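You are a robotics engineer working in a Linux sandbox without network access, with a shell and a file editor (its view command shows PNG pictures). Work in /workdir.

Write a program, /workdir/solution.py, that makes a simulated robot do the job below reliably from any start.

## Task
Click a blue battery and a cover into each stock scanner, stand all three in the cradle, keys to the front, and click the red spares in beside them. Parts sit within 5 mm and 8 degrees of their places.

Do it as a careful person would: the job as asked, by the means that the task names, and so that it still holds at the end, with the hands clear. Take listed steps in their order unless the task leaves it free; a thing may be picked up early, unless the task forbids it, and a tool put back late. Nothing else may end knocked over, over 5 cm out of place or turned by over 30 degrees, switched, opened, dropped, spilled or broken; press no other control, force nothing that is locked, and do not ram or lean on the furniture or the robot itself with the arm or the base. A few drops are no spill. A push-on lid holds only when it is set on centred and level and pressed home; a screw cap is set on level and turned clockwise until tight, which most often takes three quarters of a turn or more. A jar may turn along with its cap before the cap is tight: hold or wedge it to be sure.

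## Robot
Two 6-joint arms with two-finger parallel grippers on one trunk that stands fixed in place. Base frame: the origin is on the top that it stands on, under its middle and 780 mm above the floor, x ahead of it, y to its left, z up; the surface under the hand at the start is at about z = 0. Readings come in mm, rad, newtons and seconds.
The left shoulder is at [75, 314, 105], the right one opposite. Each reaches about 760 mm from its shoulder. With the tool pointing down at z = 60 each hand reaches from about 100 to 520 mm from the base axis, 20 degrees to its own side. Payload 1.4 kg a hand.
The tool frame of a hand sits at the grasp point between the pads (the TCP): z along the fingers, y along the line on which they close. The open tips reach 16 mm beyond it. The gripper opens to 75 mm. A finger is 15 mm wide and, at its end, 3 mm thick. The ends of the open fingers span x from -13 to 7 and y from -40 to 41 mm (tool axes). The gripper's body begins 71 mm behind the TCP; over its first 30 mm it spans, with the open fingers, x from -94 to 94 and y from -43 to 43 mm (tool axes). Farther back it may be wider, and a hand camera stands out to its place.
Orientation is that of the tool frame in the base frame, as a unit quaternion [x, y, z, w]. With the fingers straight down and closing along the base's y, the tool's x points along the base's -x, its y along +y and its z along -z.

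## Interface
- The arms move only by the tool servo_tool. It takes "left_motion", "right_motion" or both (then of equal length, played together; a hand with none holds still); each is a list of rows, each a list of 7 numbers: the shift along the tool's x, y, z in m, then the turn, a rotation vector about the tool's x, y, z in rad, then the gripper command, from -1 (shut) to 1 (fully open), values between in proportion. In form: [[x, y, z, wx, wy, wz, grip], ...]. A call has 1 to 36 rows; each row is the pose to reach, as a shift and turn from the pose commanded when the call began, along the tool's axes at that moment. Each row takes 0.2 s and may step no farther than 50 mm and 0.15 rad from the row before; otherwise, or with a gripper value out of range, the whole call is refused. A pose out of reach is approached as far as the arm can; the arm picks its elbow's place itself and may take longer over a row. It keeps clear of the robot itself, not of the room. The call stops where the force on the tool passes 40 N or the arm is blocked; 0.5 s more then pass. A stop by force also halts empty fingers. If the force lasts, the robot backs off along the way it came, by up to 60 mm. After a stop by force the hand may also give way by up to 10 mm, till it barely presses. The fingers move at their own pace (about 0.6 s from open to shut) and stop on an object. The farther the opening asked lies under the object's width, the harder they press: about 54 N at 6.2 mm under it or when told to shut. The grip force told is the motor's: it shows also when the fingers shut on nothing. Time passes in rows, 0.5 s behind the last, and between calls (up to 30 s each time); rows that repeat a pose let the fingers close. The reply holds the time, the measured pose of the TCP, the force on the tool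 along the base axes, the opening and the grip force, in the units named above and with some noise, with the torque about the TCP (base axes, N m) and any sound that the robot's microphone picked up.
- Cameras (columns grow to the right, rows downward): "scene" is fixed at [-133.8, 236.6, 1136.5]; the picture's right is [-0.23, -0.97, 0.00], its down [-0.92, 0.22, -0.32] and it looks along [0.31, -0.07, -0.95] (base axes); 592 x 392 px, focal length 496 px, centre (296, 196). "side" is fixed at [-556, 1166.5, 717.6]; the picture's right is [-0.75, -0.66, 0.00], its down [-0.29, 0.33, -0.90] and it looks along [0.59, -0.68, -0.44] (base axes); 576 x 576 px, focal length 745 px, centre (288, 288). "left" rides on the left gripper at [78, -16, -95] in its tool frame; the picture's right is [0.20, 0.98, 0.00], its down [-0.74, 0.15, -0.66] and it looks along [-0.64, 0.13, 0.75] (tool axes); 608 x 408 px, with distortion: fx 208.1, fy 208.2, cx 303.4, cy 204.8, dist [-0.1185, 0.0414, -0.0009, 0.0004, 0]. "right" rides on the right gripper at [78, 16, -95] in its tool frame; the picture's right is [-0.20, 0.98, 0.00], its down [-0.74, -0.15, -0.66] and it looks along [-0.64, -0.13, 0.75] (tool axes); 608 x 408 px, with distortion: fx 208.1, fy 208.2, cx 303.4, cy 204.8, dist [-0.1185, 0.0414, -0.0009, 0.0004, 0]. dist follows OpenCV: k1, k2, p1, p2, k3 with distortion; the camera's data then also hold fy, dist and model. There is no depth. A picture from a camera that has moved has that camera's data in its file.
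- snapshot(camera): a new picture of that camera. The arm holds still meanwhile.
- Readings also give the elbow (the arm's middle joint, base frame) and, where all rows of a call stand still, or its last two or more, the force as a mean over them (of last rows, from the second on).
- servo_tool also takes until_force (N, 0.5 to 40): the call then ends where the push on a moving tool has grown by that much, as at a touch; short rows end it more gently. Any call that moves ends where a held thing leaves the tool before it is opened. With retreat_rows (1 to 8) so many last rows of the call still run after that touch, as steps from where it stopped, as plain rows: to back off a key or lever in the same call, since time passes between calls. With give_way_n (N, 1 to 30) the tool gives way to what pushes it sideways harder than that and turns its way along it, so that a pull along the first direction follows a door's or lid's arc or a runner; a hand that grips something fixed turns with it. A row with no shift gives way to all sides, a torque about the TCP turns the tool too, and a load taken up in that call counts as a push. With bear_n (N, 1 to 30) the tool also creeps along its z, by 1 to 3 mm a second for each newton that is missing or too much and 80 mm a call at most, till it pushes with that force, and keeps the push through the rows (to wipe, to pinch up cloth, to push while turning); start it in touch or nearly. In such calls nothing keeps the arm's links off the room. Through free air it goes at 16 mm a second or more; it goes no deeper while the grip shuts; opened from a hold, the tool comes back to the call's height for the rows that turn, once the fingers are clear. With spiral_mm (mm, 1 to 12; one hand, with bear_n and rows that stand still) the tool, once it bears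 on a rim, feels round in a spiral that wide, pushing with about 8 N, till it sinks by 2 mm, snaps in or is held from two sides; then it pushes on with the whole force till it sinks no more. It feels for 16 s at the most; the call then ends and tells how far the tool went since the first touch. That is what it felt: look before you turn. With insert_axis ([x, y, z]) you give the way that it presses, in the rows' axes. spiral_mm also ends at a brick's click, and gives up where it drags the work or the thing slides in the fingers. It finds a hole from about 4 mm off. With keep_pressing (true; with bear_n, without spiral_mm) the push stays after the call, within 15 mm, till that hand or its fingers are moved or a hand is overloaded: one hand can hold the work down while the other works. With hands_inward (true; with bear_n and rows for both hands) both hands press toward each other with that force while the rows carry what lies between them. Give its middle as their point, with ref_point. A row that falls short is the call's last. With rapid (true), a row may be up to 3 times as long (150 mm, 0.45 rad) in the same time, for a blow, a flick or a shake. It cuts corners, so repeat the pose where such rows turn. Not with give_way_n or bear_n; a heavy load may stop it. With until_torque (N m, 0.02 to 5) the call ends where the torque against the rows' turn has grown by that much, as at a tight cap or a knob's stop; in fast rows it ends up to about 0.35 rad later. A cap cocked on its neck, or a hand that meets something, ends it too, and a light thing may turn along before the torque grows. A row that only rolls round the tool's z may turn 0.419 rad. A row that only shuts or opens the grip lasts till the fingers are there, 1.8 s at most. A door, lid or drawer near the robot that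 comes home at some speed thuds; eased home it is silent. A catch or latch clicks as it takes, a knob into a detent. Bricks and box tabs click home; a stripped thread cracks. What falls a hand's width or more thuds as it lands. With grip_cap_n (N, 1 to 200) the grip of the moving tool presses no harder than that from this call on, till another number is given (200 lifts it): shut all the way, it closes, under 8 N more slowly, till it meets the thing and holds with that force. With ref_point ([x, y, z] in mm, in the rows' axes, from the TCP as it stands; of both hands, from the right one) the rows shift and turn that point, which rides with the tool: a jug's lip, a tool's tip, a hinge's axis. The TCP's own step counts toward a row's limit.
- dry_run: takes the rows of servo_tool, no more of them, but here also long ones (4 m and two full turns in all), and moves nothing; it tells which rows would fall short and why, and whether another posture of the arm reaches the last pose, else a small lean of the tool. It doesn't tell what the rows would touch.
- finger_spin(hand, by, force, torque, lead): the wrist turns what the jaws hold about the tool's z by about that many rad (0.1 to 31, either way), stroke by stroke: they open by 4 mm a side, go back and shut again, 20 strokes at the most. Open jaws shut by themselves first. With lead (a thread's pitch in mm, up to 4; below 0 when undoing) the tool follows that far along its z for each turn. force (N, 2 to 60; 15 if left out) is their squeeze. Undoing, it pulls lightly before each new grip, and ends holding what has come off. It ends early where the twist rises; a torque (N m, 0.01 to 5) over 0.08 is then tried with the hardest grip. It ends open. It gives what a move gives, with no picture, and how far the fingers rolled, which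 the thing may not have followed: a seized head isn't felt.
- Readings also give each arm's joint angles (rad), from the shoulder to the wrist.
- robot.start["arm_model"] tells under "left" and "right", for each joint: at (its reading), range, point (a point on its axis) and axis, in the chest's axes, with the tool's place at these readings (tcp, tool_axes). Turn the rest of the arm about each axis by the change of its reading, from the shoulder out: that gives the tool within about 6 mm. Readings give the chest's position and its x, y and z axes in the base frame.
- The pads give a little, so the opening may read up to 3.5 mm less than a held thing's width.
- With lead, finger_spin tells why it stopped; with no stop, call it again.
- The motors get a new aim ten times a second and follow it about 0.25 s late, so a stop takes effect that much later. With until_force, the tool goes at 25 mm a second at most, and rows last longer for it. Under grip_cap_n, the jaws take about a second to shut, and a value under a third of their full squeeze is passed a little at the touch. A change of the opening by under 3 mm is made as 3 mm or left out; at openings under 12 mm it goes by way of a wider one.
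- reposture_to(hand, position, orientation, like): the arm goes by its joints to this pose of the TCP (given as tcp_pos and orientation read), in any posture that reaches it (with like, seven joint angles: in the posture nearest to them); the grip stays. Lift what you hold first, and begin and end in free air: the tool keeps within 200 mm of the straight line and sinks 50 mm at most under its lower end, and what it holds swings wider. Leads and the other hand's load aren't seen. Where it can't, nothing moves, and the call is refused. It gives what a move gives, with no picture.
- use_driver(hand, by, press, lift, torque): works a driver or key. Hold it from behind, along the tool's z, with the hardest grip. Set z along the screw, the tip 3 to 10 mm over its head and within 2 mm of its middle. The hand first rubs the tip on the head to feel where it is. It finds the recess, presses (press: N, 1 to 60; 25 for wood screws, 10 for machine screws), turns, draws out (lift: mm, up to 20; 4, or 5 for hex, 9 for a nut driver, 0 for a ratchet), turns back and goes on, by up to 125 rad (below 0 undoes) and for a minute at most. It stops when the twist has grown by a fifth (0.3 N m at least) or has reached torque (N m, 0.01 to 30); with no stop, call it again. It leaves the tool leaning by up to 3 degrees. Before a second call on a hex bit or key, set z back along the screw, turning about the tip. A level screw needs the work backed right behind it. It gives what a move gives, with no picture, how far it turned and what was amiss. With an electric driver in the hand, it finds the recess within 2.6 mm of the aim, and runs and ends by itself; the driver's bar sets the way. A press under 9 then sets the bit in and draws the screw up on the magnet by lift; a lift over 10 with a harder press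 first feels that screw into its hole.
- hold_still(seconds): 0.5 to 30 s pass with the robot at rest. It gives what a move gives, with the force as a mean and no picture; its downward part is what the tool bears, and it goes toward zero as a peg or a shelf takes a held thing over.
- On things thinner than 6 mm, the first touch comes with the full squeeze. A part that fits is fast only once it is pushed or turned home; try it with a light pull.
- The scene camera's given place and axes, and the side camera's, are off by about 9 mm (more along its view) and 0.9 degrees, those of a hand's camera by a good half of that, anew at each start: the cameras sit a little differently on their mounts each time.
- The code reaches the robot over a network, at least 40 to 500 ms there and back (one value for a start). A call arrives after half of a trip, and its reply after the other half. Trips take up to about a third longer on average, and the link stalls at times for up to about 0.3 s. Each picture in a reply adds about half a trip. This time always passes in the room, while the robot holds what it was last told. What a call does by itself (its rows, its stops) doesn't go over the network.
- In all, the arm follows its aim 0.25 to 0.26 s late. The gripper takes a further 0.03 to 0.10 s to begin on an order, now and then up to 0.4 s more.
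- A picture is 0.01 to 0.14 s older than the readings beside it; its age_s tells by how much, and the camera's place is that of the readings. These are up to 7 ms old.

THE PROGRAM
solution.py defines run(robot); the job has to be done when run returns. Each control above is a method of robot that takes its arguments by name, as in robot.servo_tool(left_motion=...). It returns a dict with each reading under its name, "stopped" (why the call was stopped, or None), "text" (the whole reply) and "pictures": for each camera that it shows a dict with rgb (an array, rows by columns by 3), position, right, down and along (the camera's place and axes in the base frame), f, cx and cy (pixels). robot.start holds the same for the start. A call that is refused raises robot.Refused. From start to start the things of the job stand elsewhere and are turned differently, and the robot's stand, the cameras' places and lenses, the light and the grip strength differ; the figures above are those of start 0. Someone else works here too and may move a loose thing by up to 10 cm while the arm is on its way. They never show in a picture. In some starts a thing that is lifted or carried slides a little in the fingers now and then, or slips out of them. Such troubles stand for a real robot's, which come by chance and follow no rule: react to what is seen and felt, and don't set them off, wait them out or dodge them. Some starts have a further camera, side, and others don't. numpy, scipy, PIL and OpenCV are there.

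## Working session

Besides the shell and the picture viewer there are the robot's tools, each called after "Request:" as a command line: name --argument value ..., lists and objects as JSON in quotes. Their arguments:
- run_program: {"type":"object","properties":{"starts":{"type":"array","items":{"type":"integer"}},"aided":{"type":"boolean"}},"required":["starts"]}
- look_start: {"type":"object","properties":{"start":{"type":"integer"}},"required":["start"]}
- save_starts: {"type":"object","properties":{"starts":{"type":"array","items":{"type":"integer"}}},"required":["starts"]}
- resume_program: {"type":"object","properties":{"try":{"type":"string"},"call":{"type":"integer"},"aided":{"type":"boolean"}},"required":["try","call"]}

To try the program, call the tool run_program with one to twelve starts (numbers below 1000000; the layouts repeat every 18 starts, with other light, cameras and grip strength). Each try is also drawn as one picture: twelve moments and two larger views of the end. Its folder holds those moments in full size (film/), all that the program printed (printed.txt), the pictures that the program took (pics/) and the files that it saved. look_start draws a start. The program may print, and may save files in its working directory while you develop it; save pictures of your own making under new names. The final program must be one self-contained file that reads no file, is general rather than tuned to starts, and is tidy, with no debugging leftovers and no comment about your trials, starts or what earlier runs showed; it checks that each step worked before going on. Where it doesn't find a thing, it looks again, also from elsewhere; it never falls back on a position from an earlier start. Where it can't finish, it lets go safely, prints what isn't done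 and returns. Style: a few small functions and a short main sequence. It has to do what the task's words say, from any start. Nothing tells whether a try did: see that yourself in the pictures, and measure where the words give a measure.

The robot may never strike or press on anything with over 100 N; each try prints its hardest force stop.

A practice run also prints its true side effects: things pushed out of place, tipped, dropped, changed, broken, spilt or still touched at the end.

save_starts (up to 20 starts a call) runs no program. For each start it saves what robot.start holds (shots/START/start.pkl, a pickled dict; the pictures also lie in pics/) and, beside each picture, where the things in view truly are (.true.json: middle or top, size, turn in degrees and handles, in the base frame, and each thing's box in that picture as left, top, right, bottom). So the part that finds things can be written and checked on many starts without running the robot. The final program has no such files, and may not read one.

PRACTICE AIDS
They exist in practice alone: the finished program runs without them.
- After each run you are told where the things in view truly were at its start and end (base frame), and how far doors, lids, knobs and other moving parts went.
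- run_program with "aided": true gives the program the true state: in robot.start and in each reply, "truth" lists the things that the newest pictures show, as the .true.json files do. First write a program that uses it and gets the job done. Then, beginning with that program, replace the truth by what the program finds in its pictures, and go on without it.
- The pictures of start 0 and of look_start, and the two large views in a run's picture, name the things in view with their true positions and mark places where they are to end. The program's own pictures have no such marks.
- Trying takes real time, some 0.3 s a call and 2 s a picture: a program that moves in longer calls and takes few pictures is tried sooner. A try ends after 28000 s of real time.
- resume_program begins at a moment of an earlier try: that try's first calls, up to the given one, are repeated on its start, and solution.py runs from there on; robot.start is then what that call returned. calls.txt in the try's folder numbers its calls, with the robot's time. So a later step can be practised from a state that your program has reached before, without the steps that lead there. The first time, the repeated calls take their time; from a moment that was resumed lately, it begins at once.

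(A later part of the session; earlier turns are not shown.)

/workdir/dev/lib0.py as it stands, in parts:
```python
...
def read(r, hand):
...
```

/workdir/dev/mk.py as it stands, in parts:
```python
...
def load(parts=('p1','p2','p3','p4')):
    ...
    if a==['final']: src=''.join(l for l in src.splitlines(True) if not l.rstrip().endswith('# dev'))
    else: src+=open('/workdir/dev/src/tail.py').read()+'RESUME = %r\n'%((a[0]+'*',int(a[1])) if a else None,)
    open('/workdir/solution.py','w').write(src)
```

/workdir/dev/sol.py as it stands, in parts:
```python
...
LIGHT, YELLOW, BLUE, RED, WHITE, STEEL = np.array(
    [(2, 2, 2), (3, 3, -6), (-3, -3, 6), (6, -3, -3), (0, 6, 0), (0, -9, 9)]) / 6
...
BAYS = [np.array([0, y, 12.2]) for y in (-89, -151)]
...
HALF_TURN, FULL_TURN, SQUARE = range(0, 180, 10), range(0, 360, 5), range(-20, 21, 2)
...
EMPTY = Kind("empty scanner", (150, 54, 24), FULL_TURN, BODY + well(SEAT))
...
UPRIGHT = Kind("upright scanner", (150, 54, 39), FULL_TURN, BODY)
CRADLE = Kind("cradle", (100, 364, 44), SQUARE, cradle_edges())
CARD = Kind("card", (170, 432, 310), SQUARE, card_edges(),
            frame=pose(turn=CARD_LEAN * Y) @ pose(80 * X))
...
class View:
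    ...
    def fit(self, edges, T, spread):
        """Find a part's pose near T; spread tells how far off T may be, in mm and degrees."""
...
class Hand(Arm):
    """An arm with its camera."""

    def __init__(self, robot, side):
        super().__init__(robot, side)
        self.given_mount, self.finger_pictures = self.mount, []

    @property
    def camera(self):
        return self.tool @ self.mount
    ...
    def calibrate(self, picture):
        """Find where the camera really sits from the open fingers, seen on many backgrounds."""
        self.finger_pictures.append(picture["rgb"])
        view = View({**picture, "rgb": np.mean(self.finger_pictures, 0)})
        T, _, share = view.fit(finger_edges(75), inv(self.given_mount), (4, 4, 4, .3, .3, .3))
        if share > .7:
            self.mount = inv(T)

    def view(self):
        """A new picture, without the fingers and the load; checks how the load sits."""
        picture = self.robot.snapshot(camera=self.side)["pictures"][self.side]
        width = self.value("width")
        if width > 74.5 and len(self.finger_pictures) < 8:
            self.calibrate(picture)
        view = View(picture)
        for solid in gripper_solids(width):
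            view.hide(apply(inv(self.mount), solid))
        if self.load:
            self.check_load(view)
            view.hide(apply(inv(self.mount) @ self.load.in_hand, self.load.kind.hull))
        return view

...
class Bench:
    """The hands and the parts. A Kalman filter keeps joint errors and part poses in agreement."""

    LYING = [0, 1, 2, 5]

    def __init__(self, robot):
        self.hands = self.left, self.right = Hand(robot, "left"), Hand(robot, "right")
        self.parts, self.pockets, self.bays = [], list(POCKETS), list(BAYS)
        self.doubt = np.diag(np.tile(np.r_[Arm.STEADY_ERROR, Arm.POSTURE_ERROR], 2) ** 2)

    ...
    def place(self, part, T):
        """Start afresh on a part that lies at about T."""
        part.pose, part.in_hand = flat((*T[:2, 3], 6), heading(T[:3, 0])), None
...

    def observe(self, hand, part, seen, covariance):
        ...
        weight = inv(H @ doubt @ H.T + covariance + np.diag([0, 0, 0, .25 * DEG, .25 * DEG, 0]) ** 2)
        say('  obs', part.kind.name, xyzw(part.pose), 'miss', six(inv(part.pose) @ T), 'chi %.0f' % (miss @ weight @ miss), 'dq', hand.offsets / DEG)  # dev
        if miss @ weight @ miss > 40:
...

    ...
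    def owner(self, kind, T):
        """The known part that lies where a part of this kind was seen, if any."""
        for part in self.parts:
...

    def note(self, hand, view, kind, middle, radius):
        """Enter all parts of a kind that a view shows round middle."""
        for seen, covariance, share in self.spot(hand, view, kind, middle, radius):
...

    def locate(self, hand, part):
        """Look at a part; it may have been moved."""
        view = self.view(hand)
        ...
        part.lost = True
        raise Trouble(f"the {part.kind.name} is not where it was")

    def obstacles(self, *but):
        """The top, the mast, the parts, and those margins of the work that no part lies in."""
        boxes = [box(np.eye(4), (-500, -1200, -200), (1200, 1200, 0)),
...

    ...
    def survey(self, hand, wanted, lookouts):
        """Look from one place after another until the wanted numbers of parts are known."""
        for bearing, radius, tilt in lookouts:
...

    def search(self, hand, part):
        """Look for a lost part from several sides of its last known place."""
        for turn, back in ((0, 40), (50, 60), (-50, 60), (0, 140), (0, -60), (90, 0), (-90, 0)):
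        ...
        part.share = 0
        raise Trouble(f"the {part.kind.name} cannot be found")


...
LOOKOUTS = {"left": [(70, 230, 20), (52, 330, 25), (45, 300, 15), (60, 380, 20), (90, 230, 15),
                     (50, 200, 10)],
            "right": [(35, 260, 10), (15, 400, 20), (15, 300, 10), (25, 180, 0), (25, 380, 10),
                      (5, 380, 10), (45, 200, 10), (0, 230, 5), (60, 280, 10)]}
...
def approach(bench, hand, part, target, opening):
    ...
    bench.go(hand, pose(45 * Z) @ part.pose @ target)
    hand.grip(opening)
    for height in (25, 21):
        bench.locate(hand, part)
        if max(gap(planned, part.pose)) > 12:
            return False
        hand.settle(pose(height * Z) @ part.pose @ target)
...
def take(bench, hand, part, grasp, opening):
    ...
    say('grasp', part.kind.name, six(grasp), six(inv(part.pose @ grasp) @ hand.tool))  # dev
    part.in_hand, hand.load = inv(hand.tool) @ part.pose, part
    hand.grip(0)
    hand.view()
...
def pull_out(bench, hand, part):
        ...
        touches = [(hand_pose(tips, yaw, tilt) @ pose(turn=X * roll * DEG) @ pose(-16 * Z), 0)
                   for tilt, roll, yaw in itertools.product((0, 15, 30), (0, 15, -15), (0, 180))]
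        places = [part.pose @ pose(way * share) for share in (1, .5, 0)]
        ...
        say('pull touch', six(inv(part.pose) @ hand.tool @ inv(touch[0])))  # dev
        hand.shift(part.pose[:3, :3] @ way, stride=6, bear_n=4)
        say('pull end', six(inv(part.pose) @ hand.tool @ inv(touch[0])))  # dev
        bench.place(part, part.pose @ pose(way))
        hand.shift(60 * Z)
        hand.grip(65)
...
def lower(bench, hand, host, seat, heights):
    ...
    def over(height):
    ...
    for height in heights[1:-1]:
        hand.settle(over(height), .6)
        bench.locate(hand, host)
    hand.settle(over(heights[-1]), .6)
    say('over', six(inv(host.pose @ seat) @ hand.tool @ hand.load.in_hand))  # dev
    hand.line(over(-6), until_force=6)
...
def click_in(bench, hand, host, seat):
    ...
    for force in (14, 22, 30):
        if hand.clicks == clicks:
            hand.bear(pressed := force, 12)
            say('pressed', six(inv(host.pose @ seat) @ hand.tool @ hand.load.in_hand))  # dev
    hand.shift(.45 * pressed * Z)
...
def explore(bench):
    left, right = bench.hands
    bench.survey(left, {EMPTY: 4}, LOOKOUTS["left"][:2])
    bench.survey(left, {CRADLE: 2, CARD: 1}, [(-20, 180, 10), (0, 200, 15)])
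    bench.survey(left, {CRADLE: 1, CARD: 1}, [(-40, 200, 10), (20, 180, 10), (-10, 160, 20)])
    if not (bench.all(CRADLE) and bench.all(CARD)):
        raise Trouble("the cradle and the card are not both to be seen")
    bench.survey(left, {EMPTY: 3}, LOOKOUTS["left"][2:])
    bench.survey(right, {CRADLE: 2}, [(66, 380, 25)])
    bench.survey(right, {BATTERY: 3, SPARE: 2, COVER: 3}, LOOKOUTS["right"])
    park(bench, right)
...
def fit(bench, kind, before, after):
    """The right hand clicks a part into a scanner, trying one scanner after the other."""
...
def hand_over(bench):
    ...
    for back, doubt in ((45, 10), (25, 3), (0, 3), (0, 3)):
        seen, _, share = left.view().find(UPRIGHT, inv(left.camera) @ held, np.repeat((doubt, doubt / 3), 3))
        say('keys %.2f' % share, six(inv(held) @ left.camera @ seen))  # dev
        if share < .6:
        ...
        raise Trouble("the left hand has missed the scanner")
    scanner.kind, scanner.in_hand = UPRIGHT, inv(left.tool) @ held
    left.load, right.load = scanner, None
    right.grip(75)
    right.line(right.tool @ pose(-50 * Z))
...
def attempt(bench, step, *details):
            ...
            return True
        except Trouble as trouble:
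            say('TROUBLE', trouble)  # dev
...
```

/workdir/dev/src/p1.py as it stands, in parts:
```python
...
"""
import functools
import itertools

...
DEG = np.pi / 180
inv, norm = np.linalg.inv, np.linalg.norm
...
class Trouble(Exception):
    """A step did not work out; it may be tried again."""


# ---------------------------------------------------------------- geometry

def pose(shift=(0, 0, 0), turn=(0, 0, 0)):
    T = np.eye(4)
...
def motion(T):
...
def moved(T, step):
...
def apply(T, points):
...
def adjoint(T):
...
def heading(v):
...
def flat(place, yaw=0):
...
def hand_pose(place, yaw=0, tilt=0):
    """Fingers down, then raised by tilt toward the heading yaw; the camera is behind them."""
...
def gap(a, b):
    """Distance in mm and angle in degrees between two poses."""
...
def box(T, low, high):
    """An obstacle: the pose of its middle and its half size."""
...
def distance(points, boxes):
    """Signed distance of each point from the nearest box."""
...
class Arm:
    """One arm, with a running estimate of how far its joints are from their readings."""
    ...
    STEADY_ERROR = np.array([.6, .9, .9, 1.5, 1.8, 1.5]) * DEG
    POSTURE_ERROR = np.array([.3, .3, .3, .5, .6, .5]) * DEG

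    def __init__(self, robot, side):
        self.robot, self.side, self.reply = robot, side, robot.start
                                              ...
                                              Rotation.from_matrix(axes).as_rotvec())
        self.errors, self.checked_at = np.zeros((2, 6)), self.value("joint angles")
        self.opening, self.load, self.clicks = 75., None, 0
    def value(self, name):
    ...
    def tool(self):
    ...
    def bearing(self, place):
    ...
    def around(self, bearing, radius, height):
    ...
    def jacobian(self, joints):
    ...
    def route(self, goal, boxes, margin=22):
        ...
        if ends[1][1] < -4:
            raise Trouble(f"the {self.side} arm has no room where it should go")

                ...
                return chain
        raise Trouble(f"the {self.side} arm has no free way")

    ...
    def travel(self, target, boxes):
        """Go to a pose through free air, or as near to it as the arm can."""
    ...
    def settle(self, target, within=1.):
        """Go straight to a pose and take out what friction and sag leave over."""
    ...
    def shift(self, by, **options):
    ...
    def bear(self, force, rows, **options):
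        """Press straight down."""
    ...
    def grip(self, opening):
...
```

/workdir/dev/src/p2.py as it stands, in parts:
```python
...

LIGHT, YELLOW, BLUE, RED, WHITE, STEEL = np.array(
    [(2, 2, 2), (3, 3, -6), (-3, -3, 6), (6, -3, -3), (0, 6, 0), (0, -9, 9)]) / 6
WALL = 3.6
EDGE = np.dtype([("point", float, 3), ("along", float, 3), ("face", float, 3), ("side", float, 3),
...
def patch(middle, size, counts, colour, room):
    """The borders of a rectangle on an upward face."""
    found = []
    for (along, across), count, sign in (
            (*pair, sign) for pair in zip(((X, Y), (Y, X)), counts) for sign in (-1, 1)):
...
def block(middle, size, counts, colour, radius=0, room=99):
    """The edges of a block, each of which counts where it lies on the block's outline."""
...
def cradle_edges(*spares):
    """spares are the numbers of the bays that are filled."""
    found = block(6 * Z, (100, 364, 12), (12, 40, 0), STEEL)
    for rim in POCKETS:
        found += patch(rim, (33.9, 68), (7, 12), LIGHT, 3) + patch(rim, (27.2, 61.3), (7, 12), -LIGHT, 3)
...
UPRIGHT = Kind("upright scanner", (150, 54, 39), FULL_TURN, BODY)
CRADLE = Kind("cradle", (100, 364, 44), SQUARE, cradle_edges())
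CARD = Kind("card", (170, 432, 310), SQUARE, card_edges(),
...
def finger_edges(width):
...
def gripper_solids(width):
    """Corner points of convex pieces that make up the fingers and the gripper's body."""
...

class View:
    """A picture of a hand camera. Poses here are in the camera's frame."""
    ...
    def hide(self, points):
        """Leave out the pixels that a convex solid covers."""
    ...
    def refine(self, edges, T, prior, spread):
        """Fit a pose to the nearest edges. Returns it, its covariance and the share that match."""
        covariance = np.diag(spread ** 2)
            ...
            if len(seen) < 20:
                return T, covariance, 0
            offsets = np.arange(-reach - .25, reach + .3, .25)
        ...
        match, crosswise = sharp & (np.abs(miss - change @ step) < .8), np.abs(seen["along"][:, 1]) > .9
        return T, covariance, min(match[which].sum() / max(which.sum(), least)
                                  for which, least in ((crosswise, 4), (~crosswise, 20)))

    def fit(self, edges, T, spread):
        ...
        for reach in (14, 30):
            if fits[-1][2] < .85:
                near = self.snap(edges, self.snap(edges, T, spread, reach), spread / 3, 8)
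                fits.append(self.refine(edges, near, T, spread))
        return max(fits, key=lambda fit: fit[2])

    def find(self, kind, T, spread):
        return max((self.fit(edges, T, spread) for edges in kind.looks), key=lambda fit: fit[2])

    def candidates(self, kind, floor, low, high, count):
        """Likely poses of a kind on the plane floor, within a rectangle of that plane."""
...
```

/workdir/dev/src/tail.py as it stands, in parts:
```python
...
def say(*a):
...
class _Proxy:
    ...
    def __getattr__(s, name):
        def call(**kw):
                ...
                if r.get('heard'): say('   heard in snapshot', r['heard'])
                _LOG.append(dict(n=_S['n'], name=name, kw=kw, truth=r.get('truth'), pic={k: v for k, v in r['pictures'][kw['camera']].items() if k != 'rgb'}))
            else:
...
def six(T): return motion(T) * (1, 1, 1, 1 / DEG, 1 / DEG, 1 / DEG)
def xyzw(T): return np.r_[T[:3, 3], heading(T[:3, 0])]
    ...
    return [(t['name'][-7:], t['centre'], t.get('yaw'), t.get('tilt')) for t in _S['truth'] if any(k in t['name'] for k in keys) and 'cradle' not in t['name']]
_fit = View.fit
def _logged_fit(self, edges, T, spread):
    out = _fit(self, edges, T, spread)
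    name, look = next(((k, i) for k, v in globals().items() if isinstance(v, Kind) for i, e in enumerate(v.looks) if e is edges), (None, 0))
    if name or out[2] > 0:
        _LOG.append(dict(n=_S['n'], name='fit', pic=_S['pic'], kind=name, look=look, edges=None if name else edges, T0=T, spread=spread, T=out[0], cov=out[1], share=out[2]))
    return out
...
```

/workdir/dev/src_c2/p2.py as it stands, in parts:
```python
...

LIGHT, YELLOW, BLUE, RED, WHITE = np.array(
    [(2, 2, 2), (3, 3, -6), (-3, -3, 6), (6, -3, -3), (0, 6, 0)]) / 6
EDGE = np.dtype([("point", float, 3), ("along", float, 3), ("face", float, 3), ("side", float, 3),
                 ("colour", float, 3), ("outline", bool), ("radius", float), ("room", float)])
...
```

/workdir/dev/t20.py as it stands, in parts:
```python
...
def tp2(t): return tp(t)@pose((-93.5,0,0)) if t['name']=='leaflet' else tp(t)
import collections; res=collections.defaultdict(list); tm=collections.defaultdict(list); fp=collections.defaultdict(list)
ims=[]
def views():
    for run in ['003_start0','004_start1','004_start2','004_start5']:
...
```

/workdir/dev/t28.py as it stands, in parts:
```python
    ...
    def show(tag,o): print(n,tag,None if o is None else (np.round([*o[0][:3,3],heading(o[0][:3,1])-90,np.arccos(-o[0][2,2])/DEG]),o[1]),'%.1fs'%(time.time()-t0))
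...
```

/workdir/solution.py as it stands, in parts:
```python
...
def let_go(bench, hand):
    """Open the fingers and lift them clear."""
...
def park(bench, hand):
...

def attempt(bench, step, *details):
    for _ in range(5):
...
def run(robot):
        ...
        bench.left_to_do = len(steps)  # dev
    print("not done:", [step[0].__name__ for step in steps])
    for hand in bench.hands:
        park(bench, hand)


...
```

```bash
cd /workdir/dev; cp -r src src_c3; python3 - <<'EOF'
import re
def sub(path, old, new, count=1):
    s=open(path).read()
    assert s.count(old)>=1, (path, old)
    open(path,'w').write(s.replace(old,new,count))
p1,p2,p3,p4=['src/p%d.py'%k for k in (1,2,3,4)]
sub(p1,"import functools\n","import collections\nimport functools\n")
# ---- p2
sub(p2,"""LIGHT, YELLOW, BLUE, RED, WHITE, STEEL = np.array(
    [(2, 2, 2), (3, 3, -6), (-3, -3, 6), (6, -3, -3), (0, 6, 0), (0, -9, 9)]) / 6
WALL = 3.6""","""LIGHT, YELLOW, BLUE, RED, WHITE = np.array(
    [(2, 2, 2), (3, 3, -6), (-3, -3, 6), (6, -3, -3), (0, 6, 0)]) / 6
WALL = 4.2""")
sub(p2,"    found = block(6 * Z, (100, 364, 12), (12, 40, 0), STEEL)\n","    found = []\n")
sub(p2,"SQUARE, cradle_edges())","SQUARE, cradle_edges(), cradle_edges(0), cradle_edges(1))")
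sub(p2,"class View:","""Sight = collections.namedtuple("Sight", "share pose covariance")


def best_of(sights):
    return max(sights, key=lambda sight: sight.share)


class View:""")
sub(p2,'''"""Fit a pose to the nearest edges. Returns it, its covariance and the share that match."""''','''"""Fit a pose to the nearest edges, and tell which share of them match."""''')
sub(p2,"return T, covariance, 0","return Sight(0, T, covariance)")
sub(p2,"""        return T, covariance, min(match[which].sum() / max(which.sum(), least)
                                  for which, least in ((crosswise, 4), (~crosswise, 20)))""","""        return Sight(min(match[which].sum() / max(which.sum(), least)
                         for which, least in ((crosswise, 4), (~crosswise, 20))), T, covariance)""")
sub(p2,"if fits[-1][2] < .85:","if fits[-1].share < .85:")
sub(p2,"return max(fits, key=lambda fit: fit[2])","return best_of(fits)")
sub(p2,"return max((self.fit(edges, T, spread) for edges in kind.looks), key=lambda fit: fit[2])","return best_of(self.fit(edges, T, spread) for edges in kind.looks)")
sub('src/tail.py',"if name or out[2] > 0:","if name or out.share > 0:")
sub('src/tail.py',"T=out[0], cov=out[1], share=out[2]","T=out.pose, cov=out.covariance, share=out.share")
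EOF
cat > src/p3.py <<'EOF'


# ---------------------------------------------------------------- the map

# Room left for other things round the work, in the cradle's frame: behind, left and right.
MARGINS = [((302, -900, -8), (600, 900, 42)), ((338, -900, -8), (600, 900, 250)),
           ((318, -900, -8), (600, -572, 210)), ((100, 422, -8), (600, 900, 92)),
           ((-40, -900, -8), (50, -575, 72))]


class Part:
    def __init__(self, kind, T):
        self.kind, self.pose, self.share = kind, T, 0
        self.in_hand, self.lost, self.done, self.laid_out = None, False, False, False


class Hand(Arm):
    """An arm with its camera."""

    def __init__(self, robot, side):
        super().__init__(robot, side)
        self.given_mount, self.finger_pictures, self.as_gripped = self.mount, [], None

    @property
    def camera(self):
        return self.tool @ self.mount

    @property
    def holding(self):
        span = self.load.kind.size[np.abs(self.load.in_hand[1, :3]).argmax()]
        return -9 < self.value("width") - span < 4

    def send(self, steps, **options):
        stopped = super().send(steps, **options)
        if self.load and not self.holding:
            raise Trouble(f"the {self.load.kind.name} is not in the fingers")
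        return stopped

    def hold(self, part, T):
        """Note that the fingers have a part that is at T."""
        self.load = part
        self.as_gripped = part.in_hand = inv(self.tool) @ T

    def calibrate(self, picture):
        """Find where the camera really sits from the open fingers, seen on many backgrounds."""
        self.finger_pictures.append(picture["rgb"])
        view = View({**picture, "rgb": np.mean(self.finger_pictures, 0)})
        sight = view.fit(finger_edges(75), inv(self.given_mount), (4, 4, 4, .3, .3, .3))
        if sight.share > .7:
            self.mount = inv(sight.pose)

    def view(self):
        """A new picture, without the fingers and the load; checks how the load sits."""
        picture = self.robot.snapshot(camera=self.side)["pictures"][self.side]
        width = self.value("width")
        if width > 74.5 and len(self.finger_pictures) < 8:
            self.calibrate(picture)
        view = View(picture)
        for solid in gripper_solids(width):
            view.hide(apply(inv(self.mount), solid))
        if self.load:
            self.check_load(view)
            view.hide(apply(inv(self.mount) @ self.load.in_hand, self.load.kind.hull))
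        return view

    def check_load(self, view):
        """A load may sink a little in the fingers; any other slide has to show clearly."""
        part, expected = self.load, inv(self.mount) @ self.as_gripped
        across, down = np.abs([self.as_gripped[1, :3], (self.tool @ self.as_gripped)[2, :3]])
        sunk = view.find(part.kind, expected, np.r_[.25 + .75 * across + 2 * down, 1 - across / 2])
        slid = view.find(part.kind, expected, np.r_[7 - 5 * across, 2 + 8 * across])
        say('inhand', part.kind.name, '%.2f' % sunk.share, six(inv(expected) @ sunk.pose), '%.2f' % slid.share, six(inv(expected) @ slid.pose))  # dev
        if slid.share > max(.55, sunk.share + .15):
            self.as_gripped = part.in_hand = self.mount @ slid.pose
        elif sunk.share > .45:
            part.in_hand = self.mount @ sunk.pose


class Bench:
    """The hands and the parts. A Kalman filter keeps joint errors and part poses in agreement."""

    LYING = [0, 1, 2, 5]

    def __init__(self, robot):
        self.hands = self.left, self.right = Hand(robot, "left"), Hand(robot, "right")
        self.parts, self.bays = [], list(BAYS)
        self.doubt = np.diag(np.tile(np.r_[Arm.STEADY_ERROR, Arm.POSTURE_ERROR], 2) ** 2)

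    def all(self, *kinds):
        return [part for part in self.parts if part.kind in kinds and part.share and not part.done]

    @property
    def cradle(self):
        return best_of(self.all(CRADLE))

    def slots(self, part):
        return 24 + 4 * self.parts.index(part) + np.arange(4)

    def add(self, kind, T):
        self.parts.append(Part(kind, T))
        self.doubt = np.pad(self.doubt, (0, 4))
        self.place(self.parts[-1], T)
        return self.parts[-1]

    def place(self, part, T):
        """Start afresh on a part that lies at about T."""
        part.pose, part.in_hand = flat((*T[:2, 3], 6), heading(T[:3, 0])), None
        slots = self.slots(part)
        self.doubt[slots], self.doubt[:, slots] = 0, 0
        self.doubt[slots, slots] = np.array([60, 60, 5, 20 * DEG]) ** 2

    def observe(self, hand, part, sight):
        """Take in a sight of a part, unless it disagrees with what is known."""
        arm, slots = 12 * self.hands.index(hand) + np.arange(12), self.slots(part)
        T, noise = hand.camera @ sight.pose, sight.covariance + np.diag([0, 0, 0, 1, 1, 0]) * (DEG / 4) ** 2
        if part.kind.yaws is HALF_TURN and (inv(part.pose) @ T)[0, 0] < 0:
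            T, noise = T @ flat(0 * Z, 180), noise * np.outer([-1, -1, 1] * 2, [-1, -1, 1] * 2)
        miss, H = motion(inv(part.pose) @ T), np.zeros((6, len(self.doubt)))
        H[:, arm] = -np.tile(adjoint(inv(T)) @ hand.jacobian(hand.joints), 2)
        H[self.LYING, slots] = 1
        kept, fresh = np.ones(len(self.doubt)), np.zeros(len(self.doubt))
        kept[arm[6:]], fresh[slots] = hand.nearness, np.array([.7, .7, .5, .3 * DEG]) ** 2
        for play in (0, 1, 2) if sight.share > .55 else (0,):
            fresh[arm[6:]] = (Arm.POSTURE_ERROR ** 2 * (1.02 - hand.nearness ** 2)
                              + (play * Arm.PLAY) ** 2)
            doubt = self.doubt * np.outer(kept, kept) + np.diag(fresh)
            weight = inv(H @ doubt @ H.T + noise * (1 + play))
            if miss @ weight @ miss < 25:
                break
        else:
            say('  obs REJECTED', part.kind.name, xyzw(part.pose), 'miss', six(inv(part.pose) @ T), 'chi %.0f' % (miss @ weight @ miss))  # dev
            return False
        say('  obs', part.kind.name, xyzw(part.pose), 'miss', six(inv(part.pose) @ T), 'chi %.0f' % (miss @ weight @ miss), play, 'dq', hand.offsets / DEG)  # dev
        gain = doubt @ H.T @ weight
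        self.doubt, change = doubt - gain @ H @ doubt, gain @ miss
        hand.errors[1] *= hand.nearness
        hand.checked_at = hand.value("joint angles")
        for one, step in zip(self.hands, change[:24].reshape(2, 2, 6)):
            one.errors += step
        for one, step in zip(self.parts, change[24:].reshape(-1, 4)):
            one.pose = one.pose @ flat(step[:3], step[3] / DEG)
        part.lost = False
        return True

    def update(self, hand, part, sight):
        """Take in a sight of a part that may have been moved; false unless it lies flat."""
        if self.observe(hand, part, sight):
            return True
        self.place(part, hand.camera @ sight.pose)
        return self.observe(hand, part, sight)

    def view(self, hand):
        view = hand.view()
        for part in self.parts:
            if part.kind is UPRIGHT and part.done:
                view.hide(apply(inv(hand.camera) @ part.pose, part.kind.hull))
        return view

    def spot(self, hand, view, kind, middle, radius):
        """Sights of a kind round middle, the best first."""
        low, high = np.subtract(middle[:2], radius), np.add(middle[:2], radius)
        guesses = view.candidates(kind, inv(hand.camera) @ pose(6 * Z), low, high, 6)
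        if kind.yaws is FULL_TURN:
            guesses += [T @ flat(0 * Z, 180) for T in guesses]
        sights, found = [view.find(kind, T, (5, 5, 5, 2, 2, 4)) for T in guesses], []
        for sight in sorted(sights, key=lambda sight: -sight.share):
            if sight.share > .68 and not any(overlap(kind, sight.pose, one.pose) for one in found):
                found.append(sight)
        return found

    def owner(self, kind, T):
        """The known part that lies where a part of this kind was seen, if any."""
        for part in self.parts:
            if (part.share and not part.lost and part.in_hand is None and part.kind is not CARD
                    and overlap(part.kind, part.pose, T, .7 if part.kind is kind else .5)):
                return part

    def note(self, hand, view, kind, middle, radius):
        """Enter all parts of a kind that a view shows round middle."""
        for sight in self.spot(hand, view, kind, middle, radius):
            T = hand.camera @ sight.pose
            twins = [part for part in self.all(kind) if part.lost or kind.yaws is SQUARE]
            part = self.owner(kind, T) or (twins[0] if twins else self.add(kind, T))
            say(' note', kind.name, '%.2f' % sight.share, xyzw(T))  # dev
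            take_in = self.update if sight.share > part.share or part.lost else self.observe
            if part.kind is kind and take_in(hand, part, sight):
                part.share = max(part.share, sight.share)

    def track(self, hand, part):
        """A further look at a part that has just been located; false if it doesn't show."""
        sight = self.view(hand).find(part.kind, inv(hand.camera) @ part.pose, (2, 2, 2, 1, 1, 1))
        say('track', part.kind.name, '%.2f' % sight.share)  # dev
        return sight.share > .45 and self.observe(hand, part, sight)

    def locate(self, hand, part):
        """Look at a part; it may have been moved."""
        view = self.view(hand)
        sight = view.find(part.kind, inv(hand.camera) @ part.pose, (6, 6, 5, 1.5, 1.5, 4))
        say('locate', part.kind.name, '%.2f' % sight.share)  # dev
        if sight.share > .5 and self.observe(hand, part, sight):
            return
        for sight in [sight] if sight.share > .75 else self.spot(
                hand, view, part.kind, part.pose[:3, 3], 130):
            if (self.owner(part.kind, hand.camera @ sight.pose) in (part, None)
                    and self.update(hand, part, sight)):
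                return
        part.lost = True
        raise Trouble(f"the {part.kind.name} is not where it was")

    def obstacles(self, *but):
        """The top, the mast, the parts, and those margins of the work that no part lies in."""
        boxes = [box(np.eye(4), (-500, -1200, -200), (1200, 1200, 0)),
                 box(np.eye(4), (-80, -55, 0), (30, 55, 900))]
        parts = [part for part in self.parts if part.share and part.in_hand is None]
        if self.all(CRADLE):
            used = np.vstack([apply(p.pose, p.kind.hull) for p in parts if p.kind is not CARD])
            margins = [box(self.cradle.pose, *margin) for margin in MARGINS]
            boxes += [margin for margin in margins if distance(used, [margin]).min() > 6]
        return boxes + [(part.pose @ part.kind.solid[0], part.kind.solid[1])
                        for part in parts if part not in but]

    def go(self, hand, target, *but):
        hand.travel(target, self.obstacles(*but))

    def look_out(self, hand, bearing, radius, tilt, kinds):
        """Look for parts from a place round the arm's base, if there is a way to it."""
        target = hand_pose(hand.around(bearing, radius, 150), bearing, tilt)
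        with contextlib.suppress(NoRoom):
            self.go(hand, target)
            view, ahead = self.view(hand), target[:3, 2] / -target[2, 2]
            for kind in kinds:
                self.note(hand, view, kind, target[:3, 3] + 160 * ahead, 190)

    def survey(self, hand, wanted, lookouts):
        """Look from one place after another until the wanted numbers of parts are known."""
        for lookout in lookouts:
            if any(sum(not part.lost for part in self.all(kind)) < count
                   for kind, count in wanted.items()):
                self.look_out(hand, *lookout, wanted)

    def search(self, hand, part):
        """Look for a lost part from several sides of its last known place."""
        for turn, back in ((0, 40), (50, 60), (-50, 60), (0, 140), (0, -60), (90, 0), (-90, 0)):
            side = flat((*part.pose[:2, 3], 0), hand.bearing(part.pose[:3, 3]) + turn)
            with contextlib.suppress(NoRoom):
                self.go(hand, side @ hand_pose((-back, 0, 150), 0, 10))
                view = self.view(hand)
                sight = view.find(part.kind, inv(hand.camera) @ part.pose, (8, 8, 5, 2, 2, 4))
                if sight.share < .6 or not self.observe(hand, part, sight):
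                    self.note(hand, view, part.kind, part.pose[:3, 3], 190)
            if not part.lost:
                return
        if part.kind is not CRADLE:
            part.share = 0
        raise Trouble(f"the {part.kind.name} cannot be found")


def overlap(kind, a, b, share=.7):
    return np.all(np.abs((inv(a) @ b)[:2, 3]) < share * kind.size[:2])
EOF
python3 - <<'EOF'
def sub(path, old, new, count=1):
    s=open(path).read()
    assert s.count(old)>=1, (path, old)
    open(path,'w').write(s.replace(old,new,count))
p1,p2,p3,p4=['/workdir/dev/src/p%d.py'%k for k in (1,2,3,4)]
sub(p1,"import functools\n","import contextlib\nimport functools\n")
sub(p1,'''    """A step did not work out; it may be tried again."""
''','''    """A step did not work out; it may be tried again."""


class NoRoom(Trouble):
    """An arm has no free way to where it should go."""
''')
sub(p1,'raise Trouble(f"the {self.side} arm has no room','raise NoRoom(f"the {self.side} arm has no room')
sub(p1,'raise Trouble(f"the {self.side} arm has no free way','raise NoRoom(f"the {self.side} arm has no free way')
sub(p1,"    POSTURE_ERROR = np.array([.3, .3, .3, .5, .6, .5]) * DEG\n","    POSTURE_ERROR = np.array([.3, .3, .3, .5, .6, .5]) * DEG\n    PLAY = np.array([.2, .2, .2, .6, .9, .6]) * DEG\n")
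# ---- p4
sub(p4,"""    hand.grip(opening)
    for height in (25, 21):
        bench.locate(hand, part)
        if max(gap(planned, part.pose)) > 12:""","""    hand.grip(opening)
    for height in (25, 21):
        if height == 25 or not bench.track(hand, part):
            bench.locate(hand, part)
        if max(gap(planned, part.pose)) > 12:""")
sub(p4,"    part.in_hand, hand.load = inv(hand.tool) @ part.pose, part\n","    hand.hold(part, part.pose)\n")
sub(p4,"for tilt, roll, yaw in itertools.product((0, 15, 30), (0, 15, -15), (0, 180))]","for roll, tilt, yaw in itertools.product((0, 15, -15), (0, 15, 30), (0, 180))]")
sub(p4,"""        hand.shift(part.pose[:3, :3] @ way, stride=6, bear_n=4)
""","""        start = hand.tool[:3, 3]
        hand.shift(part.pose[:3, :3] @ way, stride=6, bear_n=2)
""")
sub(p4,"        bench.place(part, part.pose @ pose(way))\n","        bench.place(part, pose(hand.tool[:3, 3] - start) @ part.pose)\n")
sub(p4,"""        hand.settle(over(height), .6)
        bench.locate(hand, host)
""","""        hand.settle(over(height), .6)
        bench.track(hand, host)
        true_offset(host, hand, seat)  # dev
""")
sub(p4,"""        if hand.clicks == clicks:
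            hand.bear(pressed := force, 12)
""","""        if hand.clicks == clicks and force == 22:
            hand.bear(10, 4, spiral_mm=3)
            say('spiral', six(inv(host.pose @ seat) @ hand.tool @ hand.load.in_hand))  # dev
        if hand.clicks == clicks:
            hand.bear(pressed := force, 12)
""")
sub(p4,"""    bench.survey(left, {EMPTY: 4}, LOOKOUTS["left"][:2])
    bench.survey(left, {CRADLE: 2, CARD: 1}, [(-20, 180, 10), (0, 200, 15)])
    bench.survey(left, {CRADLE: 1, CARD: 1}, [(-40, 200, 10), (20, 180, 10), (-10, 160, 20)])
""","""    bench.survey(left, {EMPTY: 3}, LOOKOUTS["left"][:2])
    bench.survey(left, {CRADLE: 1, CARD: 1},
                 [(-20, 180, 10), (0, 200, 15), (-40, 200, 10), (20, 180, 10), (-10, 160, 20)])
""")
sub(p4,"    bench.survey(right, {CRADLE: 2}, [(66, 380, 25)])\n","    bench.look_out(right, 66, 380, 25, [CRADLE])\n")
sub(p4,"""        seen, _, share = left.view().find(UPRIGHT, inv(left.camera) @ held, np.repeat((doubt, doubt / 3), 3))
""","""        share, seen, _ = left.view().find(UPRIGHT, inv(left.camera) @ held, np.repeat((doubt, doubt / 3), 3))
""")
sub(p4,"""    scanner.kind, scanner.in_hand = UPRIGHT, inv(left.tool) @ held
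    left.load, right.load = scanner, None
""","""    scanner.kind, right.load = UPRIGHT, None
    left.hold(scanner, held)
""")
sub(p4,"        except Trouble as trouble:","        except (Trouble, bench.left.robot.Refused) as trouble:")
sub('/workdir/dev/src/tail.py',"_fit = View.fit\n",'''_NAMES = {'blue': 'scanner battery', 'red': 'spare battery', 'cover': 'battery cover', 'cradle': 'scanner cradle'}
def true_of(kind, T):
    name = _NAMES.get(kind.name.split()[0], 'stock scanner'); c = apply(T, [kind.size * Z / 2])[0]
    ts = [t for t in _S['truth'] if t['name'] == name]
    return min(ts, key=lambda t: norm(np.array(t['centre']) - c)) if ts else None
def true_offset(host, hand, seat):
    L = hand.tool @ hand.load.in_hand; a, b = true_of(host.kind, host.pose), true_of(hand.load.kind, L)
    if not (a and b): return
    yaw = a['yaw'] + 90; yaw += 180 * round((heading(host.pose[:3, 0]) - yaw) / 180)
    H = flat((*a['centre'][:2], a['foot_top_z'][0]), yaw); h = 20.5 if hand.load.kind is UPRIGHT else hand.load.kind.size[2]
    est = apply(inv(host.pose) @ L, [h / 2 * Z])[0]; true = apply(inv(H), [b['centre']])[0]
    say('TRUE', hand.load.kind.name, 'true-est', true - est, 'tilt', b.get('tilt'), 'dyaw %.0f' % ((b['yaw'] - a['yaw'] + 45) % 90 - 45), 'est', six(inv(host.pose @ seat) @ L))
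_fit = View.fit
''')
EOF
python3 mk.py; python3 - <<'EOF'
import pickle
L=pickle.load(open('/workdir/runs/021_start4/log.pkl','rb'))
for e in L['log']:
    if e['name']=='snapshot' and e['n'] in (257,):
        for t in e['truth']: print(t)
for e in L['log']:
    if e['name']=='snapshot' and e['n'] in (369,):
        for t in e['truth']:
            if 'stock' in t['name']: print(t)
EOF
```

```text
{'name': 'stock scanner', 'centre': [292.0, -6.0, 21.0], 'size': [54.0, 150.0, 25.0], 'yaw': -180.0, 'tilt': 0, 'foot_top_z': [8.0, 33.0]}
{'name': 'stock scanner', 'centre': [131.0, -11.0, 13.0], 'size': [54.0, 150.0, 25.0], 'yaw': -179.0, 'tilt': 0, 'foot_top_z': [0.0, 25.0]}
{'name': 'stock scanner', 'centre': [216.0, -3.0, 21.0], 'size': [54.0, 150.0, 25.0], 'yaw': 180.0, 'tilt': 0, 'foot_top_z': [8.0, 33.0]}
{'name': 'scanner battery', 'centre': [131.0, 1.0, 27.0], 'size': [34.0, 56.0, 14.0], 'yaw': -179.0, 'tilt': 0, 'foot_top_z': [20.0, 34.0]}
{'name': 'scanner battery', 'centre': [216.0, 9.0, 35.0], 'size': [34.0, 56.0, 14.0], 'yaw': 0.0, 'tilt': 0, 'foot_top_z': [28.0, 42.0]}
{'name': 'scanner battery', 'centre': [291.0, 6.0, 35.0], 'size': [34.0, 56.0, 14.0], 'yaw': 0.0, 'tilt': 0, 'foot_top_z': [28.0, 42.0]}
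{'name': 'spare battery', 'centre': [301.0, -240.0, 18.0], 'size': [34.0, 56.0, 19.0], 'yaw': -92.0, 'tilt': 0, 'foot_top_z': [8.0, 27.0]}
{'name': 'spare battery', 'centre': [381.0, -160.0, 18.0], 'size': [34.0, 56.0, 19.0], 'yaw': -85.0, 'tilt': 0, 'foot_top_z': [8.0, 27.0]}
{'name': 'battery cover', 'centre': [293.0, 5.0, 47.0], 'size': [48.0, 70.0, 18.0], 'yaw': 0.0, 'tilt': 2, 'foot_top_z': [36.0, 57.0]}
{'name': 'battery cover', 'centre': [482.0, -151.0, 17.0], 'size': [48.0, 70.0, 18.0], 'yaw': 27.0, 'tilt': 0, 'foot_top_z': [8.0, 26.0]}
{'name': 'battery cover', 'centre': [469.0, -245.0, 17.0], 'size': [48.0, 70.0, 18.0], 'yaw': -90.0, 'tilt': 0, 'foot_top_z': [8.0, 26.0]}
{'name': 'kit board', 'centre': [345.0, 200.0, 4.0], 'size': [956.0, 320.0, 8.0], 'yaw': -90.0, 'tilt': 0, 'foot_top_z': [0.0, 8.0]}
{'name': 'scanner cradle', 'centre': [243.0, 270.0, 30.0], 'size': [364.0, 100.0, 44.0], 'yaw': -90.0, 'tilt': 0, 'foot_top_z': [8.0, 52.0]}
{'name': 'leaflet', 'centre': [433.0, 267.0, 133.0], 'size': [420.0, 193.0, 265.0], 'yaw': -87.0, 'tilt': 0, 'foot_top_z': [0.0, 265.0]}
{'name': 'flip lid', 'centre': [589.0, 148.0, 60.0], 'handles': [[565.0, 151.0, 63.0]], 'moves': 'turns', 'axis': [-0.11, -0.99, 0.0], 'pivot': [611.0, 146.0, 64.0], 'now': 0.0, 'shut_open': [0.0, 165.0]}
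{'name': 'lab beaker', 'centre': [395.0, 725.0, 48.0], 'size': [75.0, 71.0, 95.0], 'yaw': -180.0, 'tilt': 0, 'foot_top_z': [0.0, 95.0]}
```

```bash
cd /workdir/dev; cat > ed.py <<'EOF'
def sub(path, old, new, count=1):
    s=open(path).read()
    assert s.count(old)>=1, (path, old)
    open(path,'w').write(s.replace(old,new,count))
p1,p2,p3,p4,tail=['/workdir/dev/src/%s.py'%k for k in ('p1','p2','p3','p4','tail')]
EOF
python3 - <<'EOF'
from ed import *
sub(tail,"h = 20.5 if","h = 25 if")
sub(p4,'''    print("not done:", [step[0].__name__ for step in steps])
    for hand in bench.hands:
        park(bench, hand)
''','''    print("not done:", [step[0].__name__ for step in steps])
    for hand in bench.hands:
        attempt(bench, clear_away, hand)
''')
sub(p4,'''def attempt(bench, step, *details):''','''def clear_away(bench, hand):
    """Set down what the hand still holds and take it clear of the work."""
    if hand.load:
        with contextlib.suppress(NoRoom):
            bench.go(hand, pose(45 * Z) @ hand.load.pose @ inv(hand.load.in_hand))
        hand.shift(-hand.tool[2, 3] * Z, until_force=8)
        let_go(bench, hand)
    park(bench, hand)


def attempt(bench, step, *details):''')
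EOF
python3 mk.py; cd ..; python3 -c "import ast;ast.parse(open('solution.py').read())"; python3 -m pyflakes solution.py 2>&1 | head
```

```text
python3.13: No module named pyflakes
```

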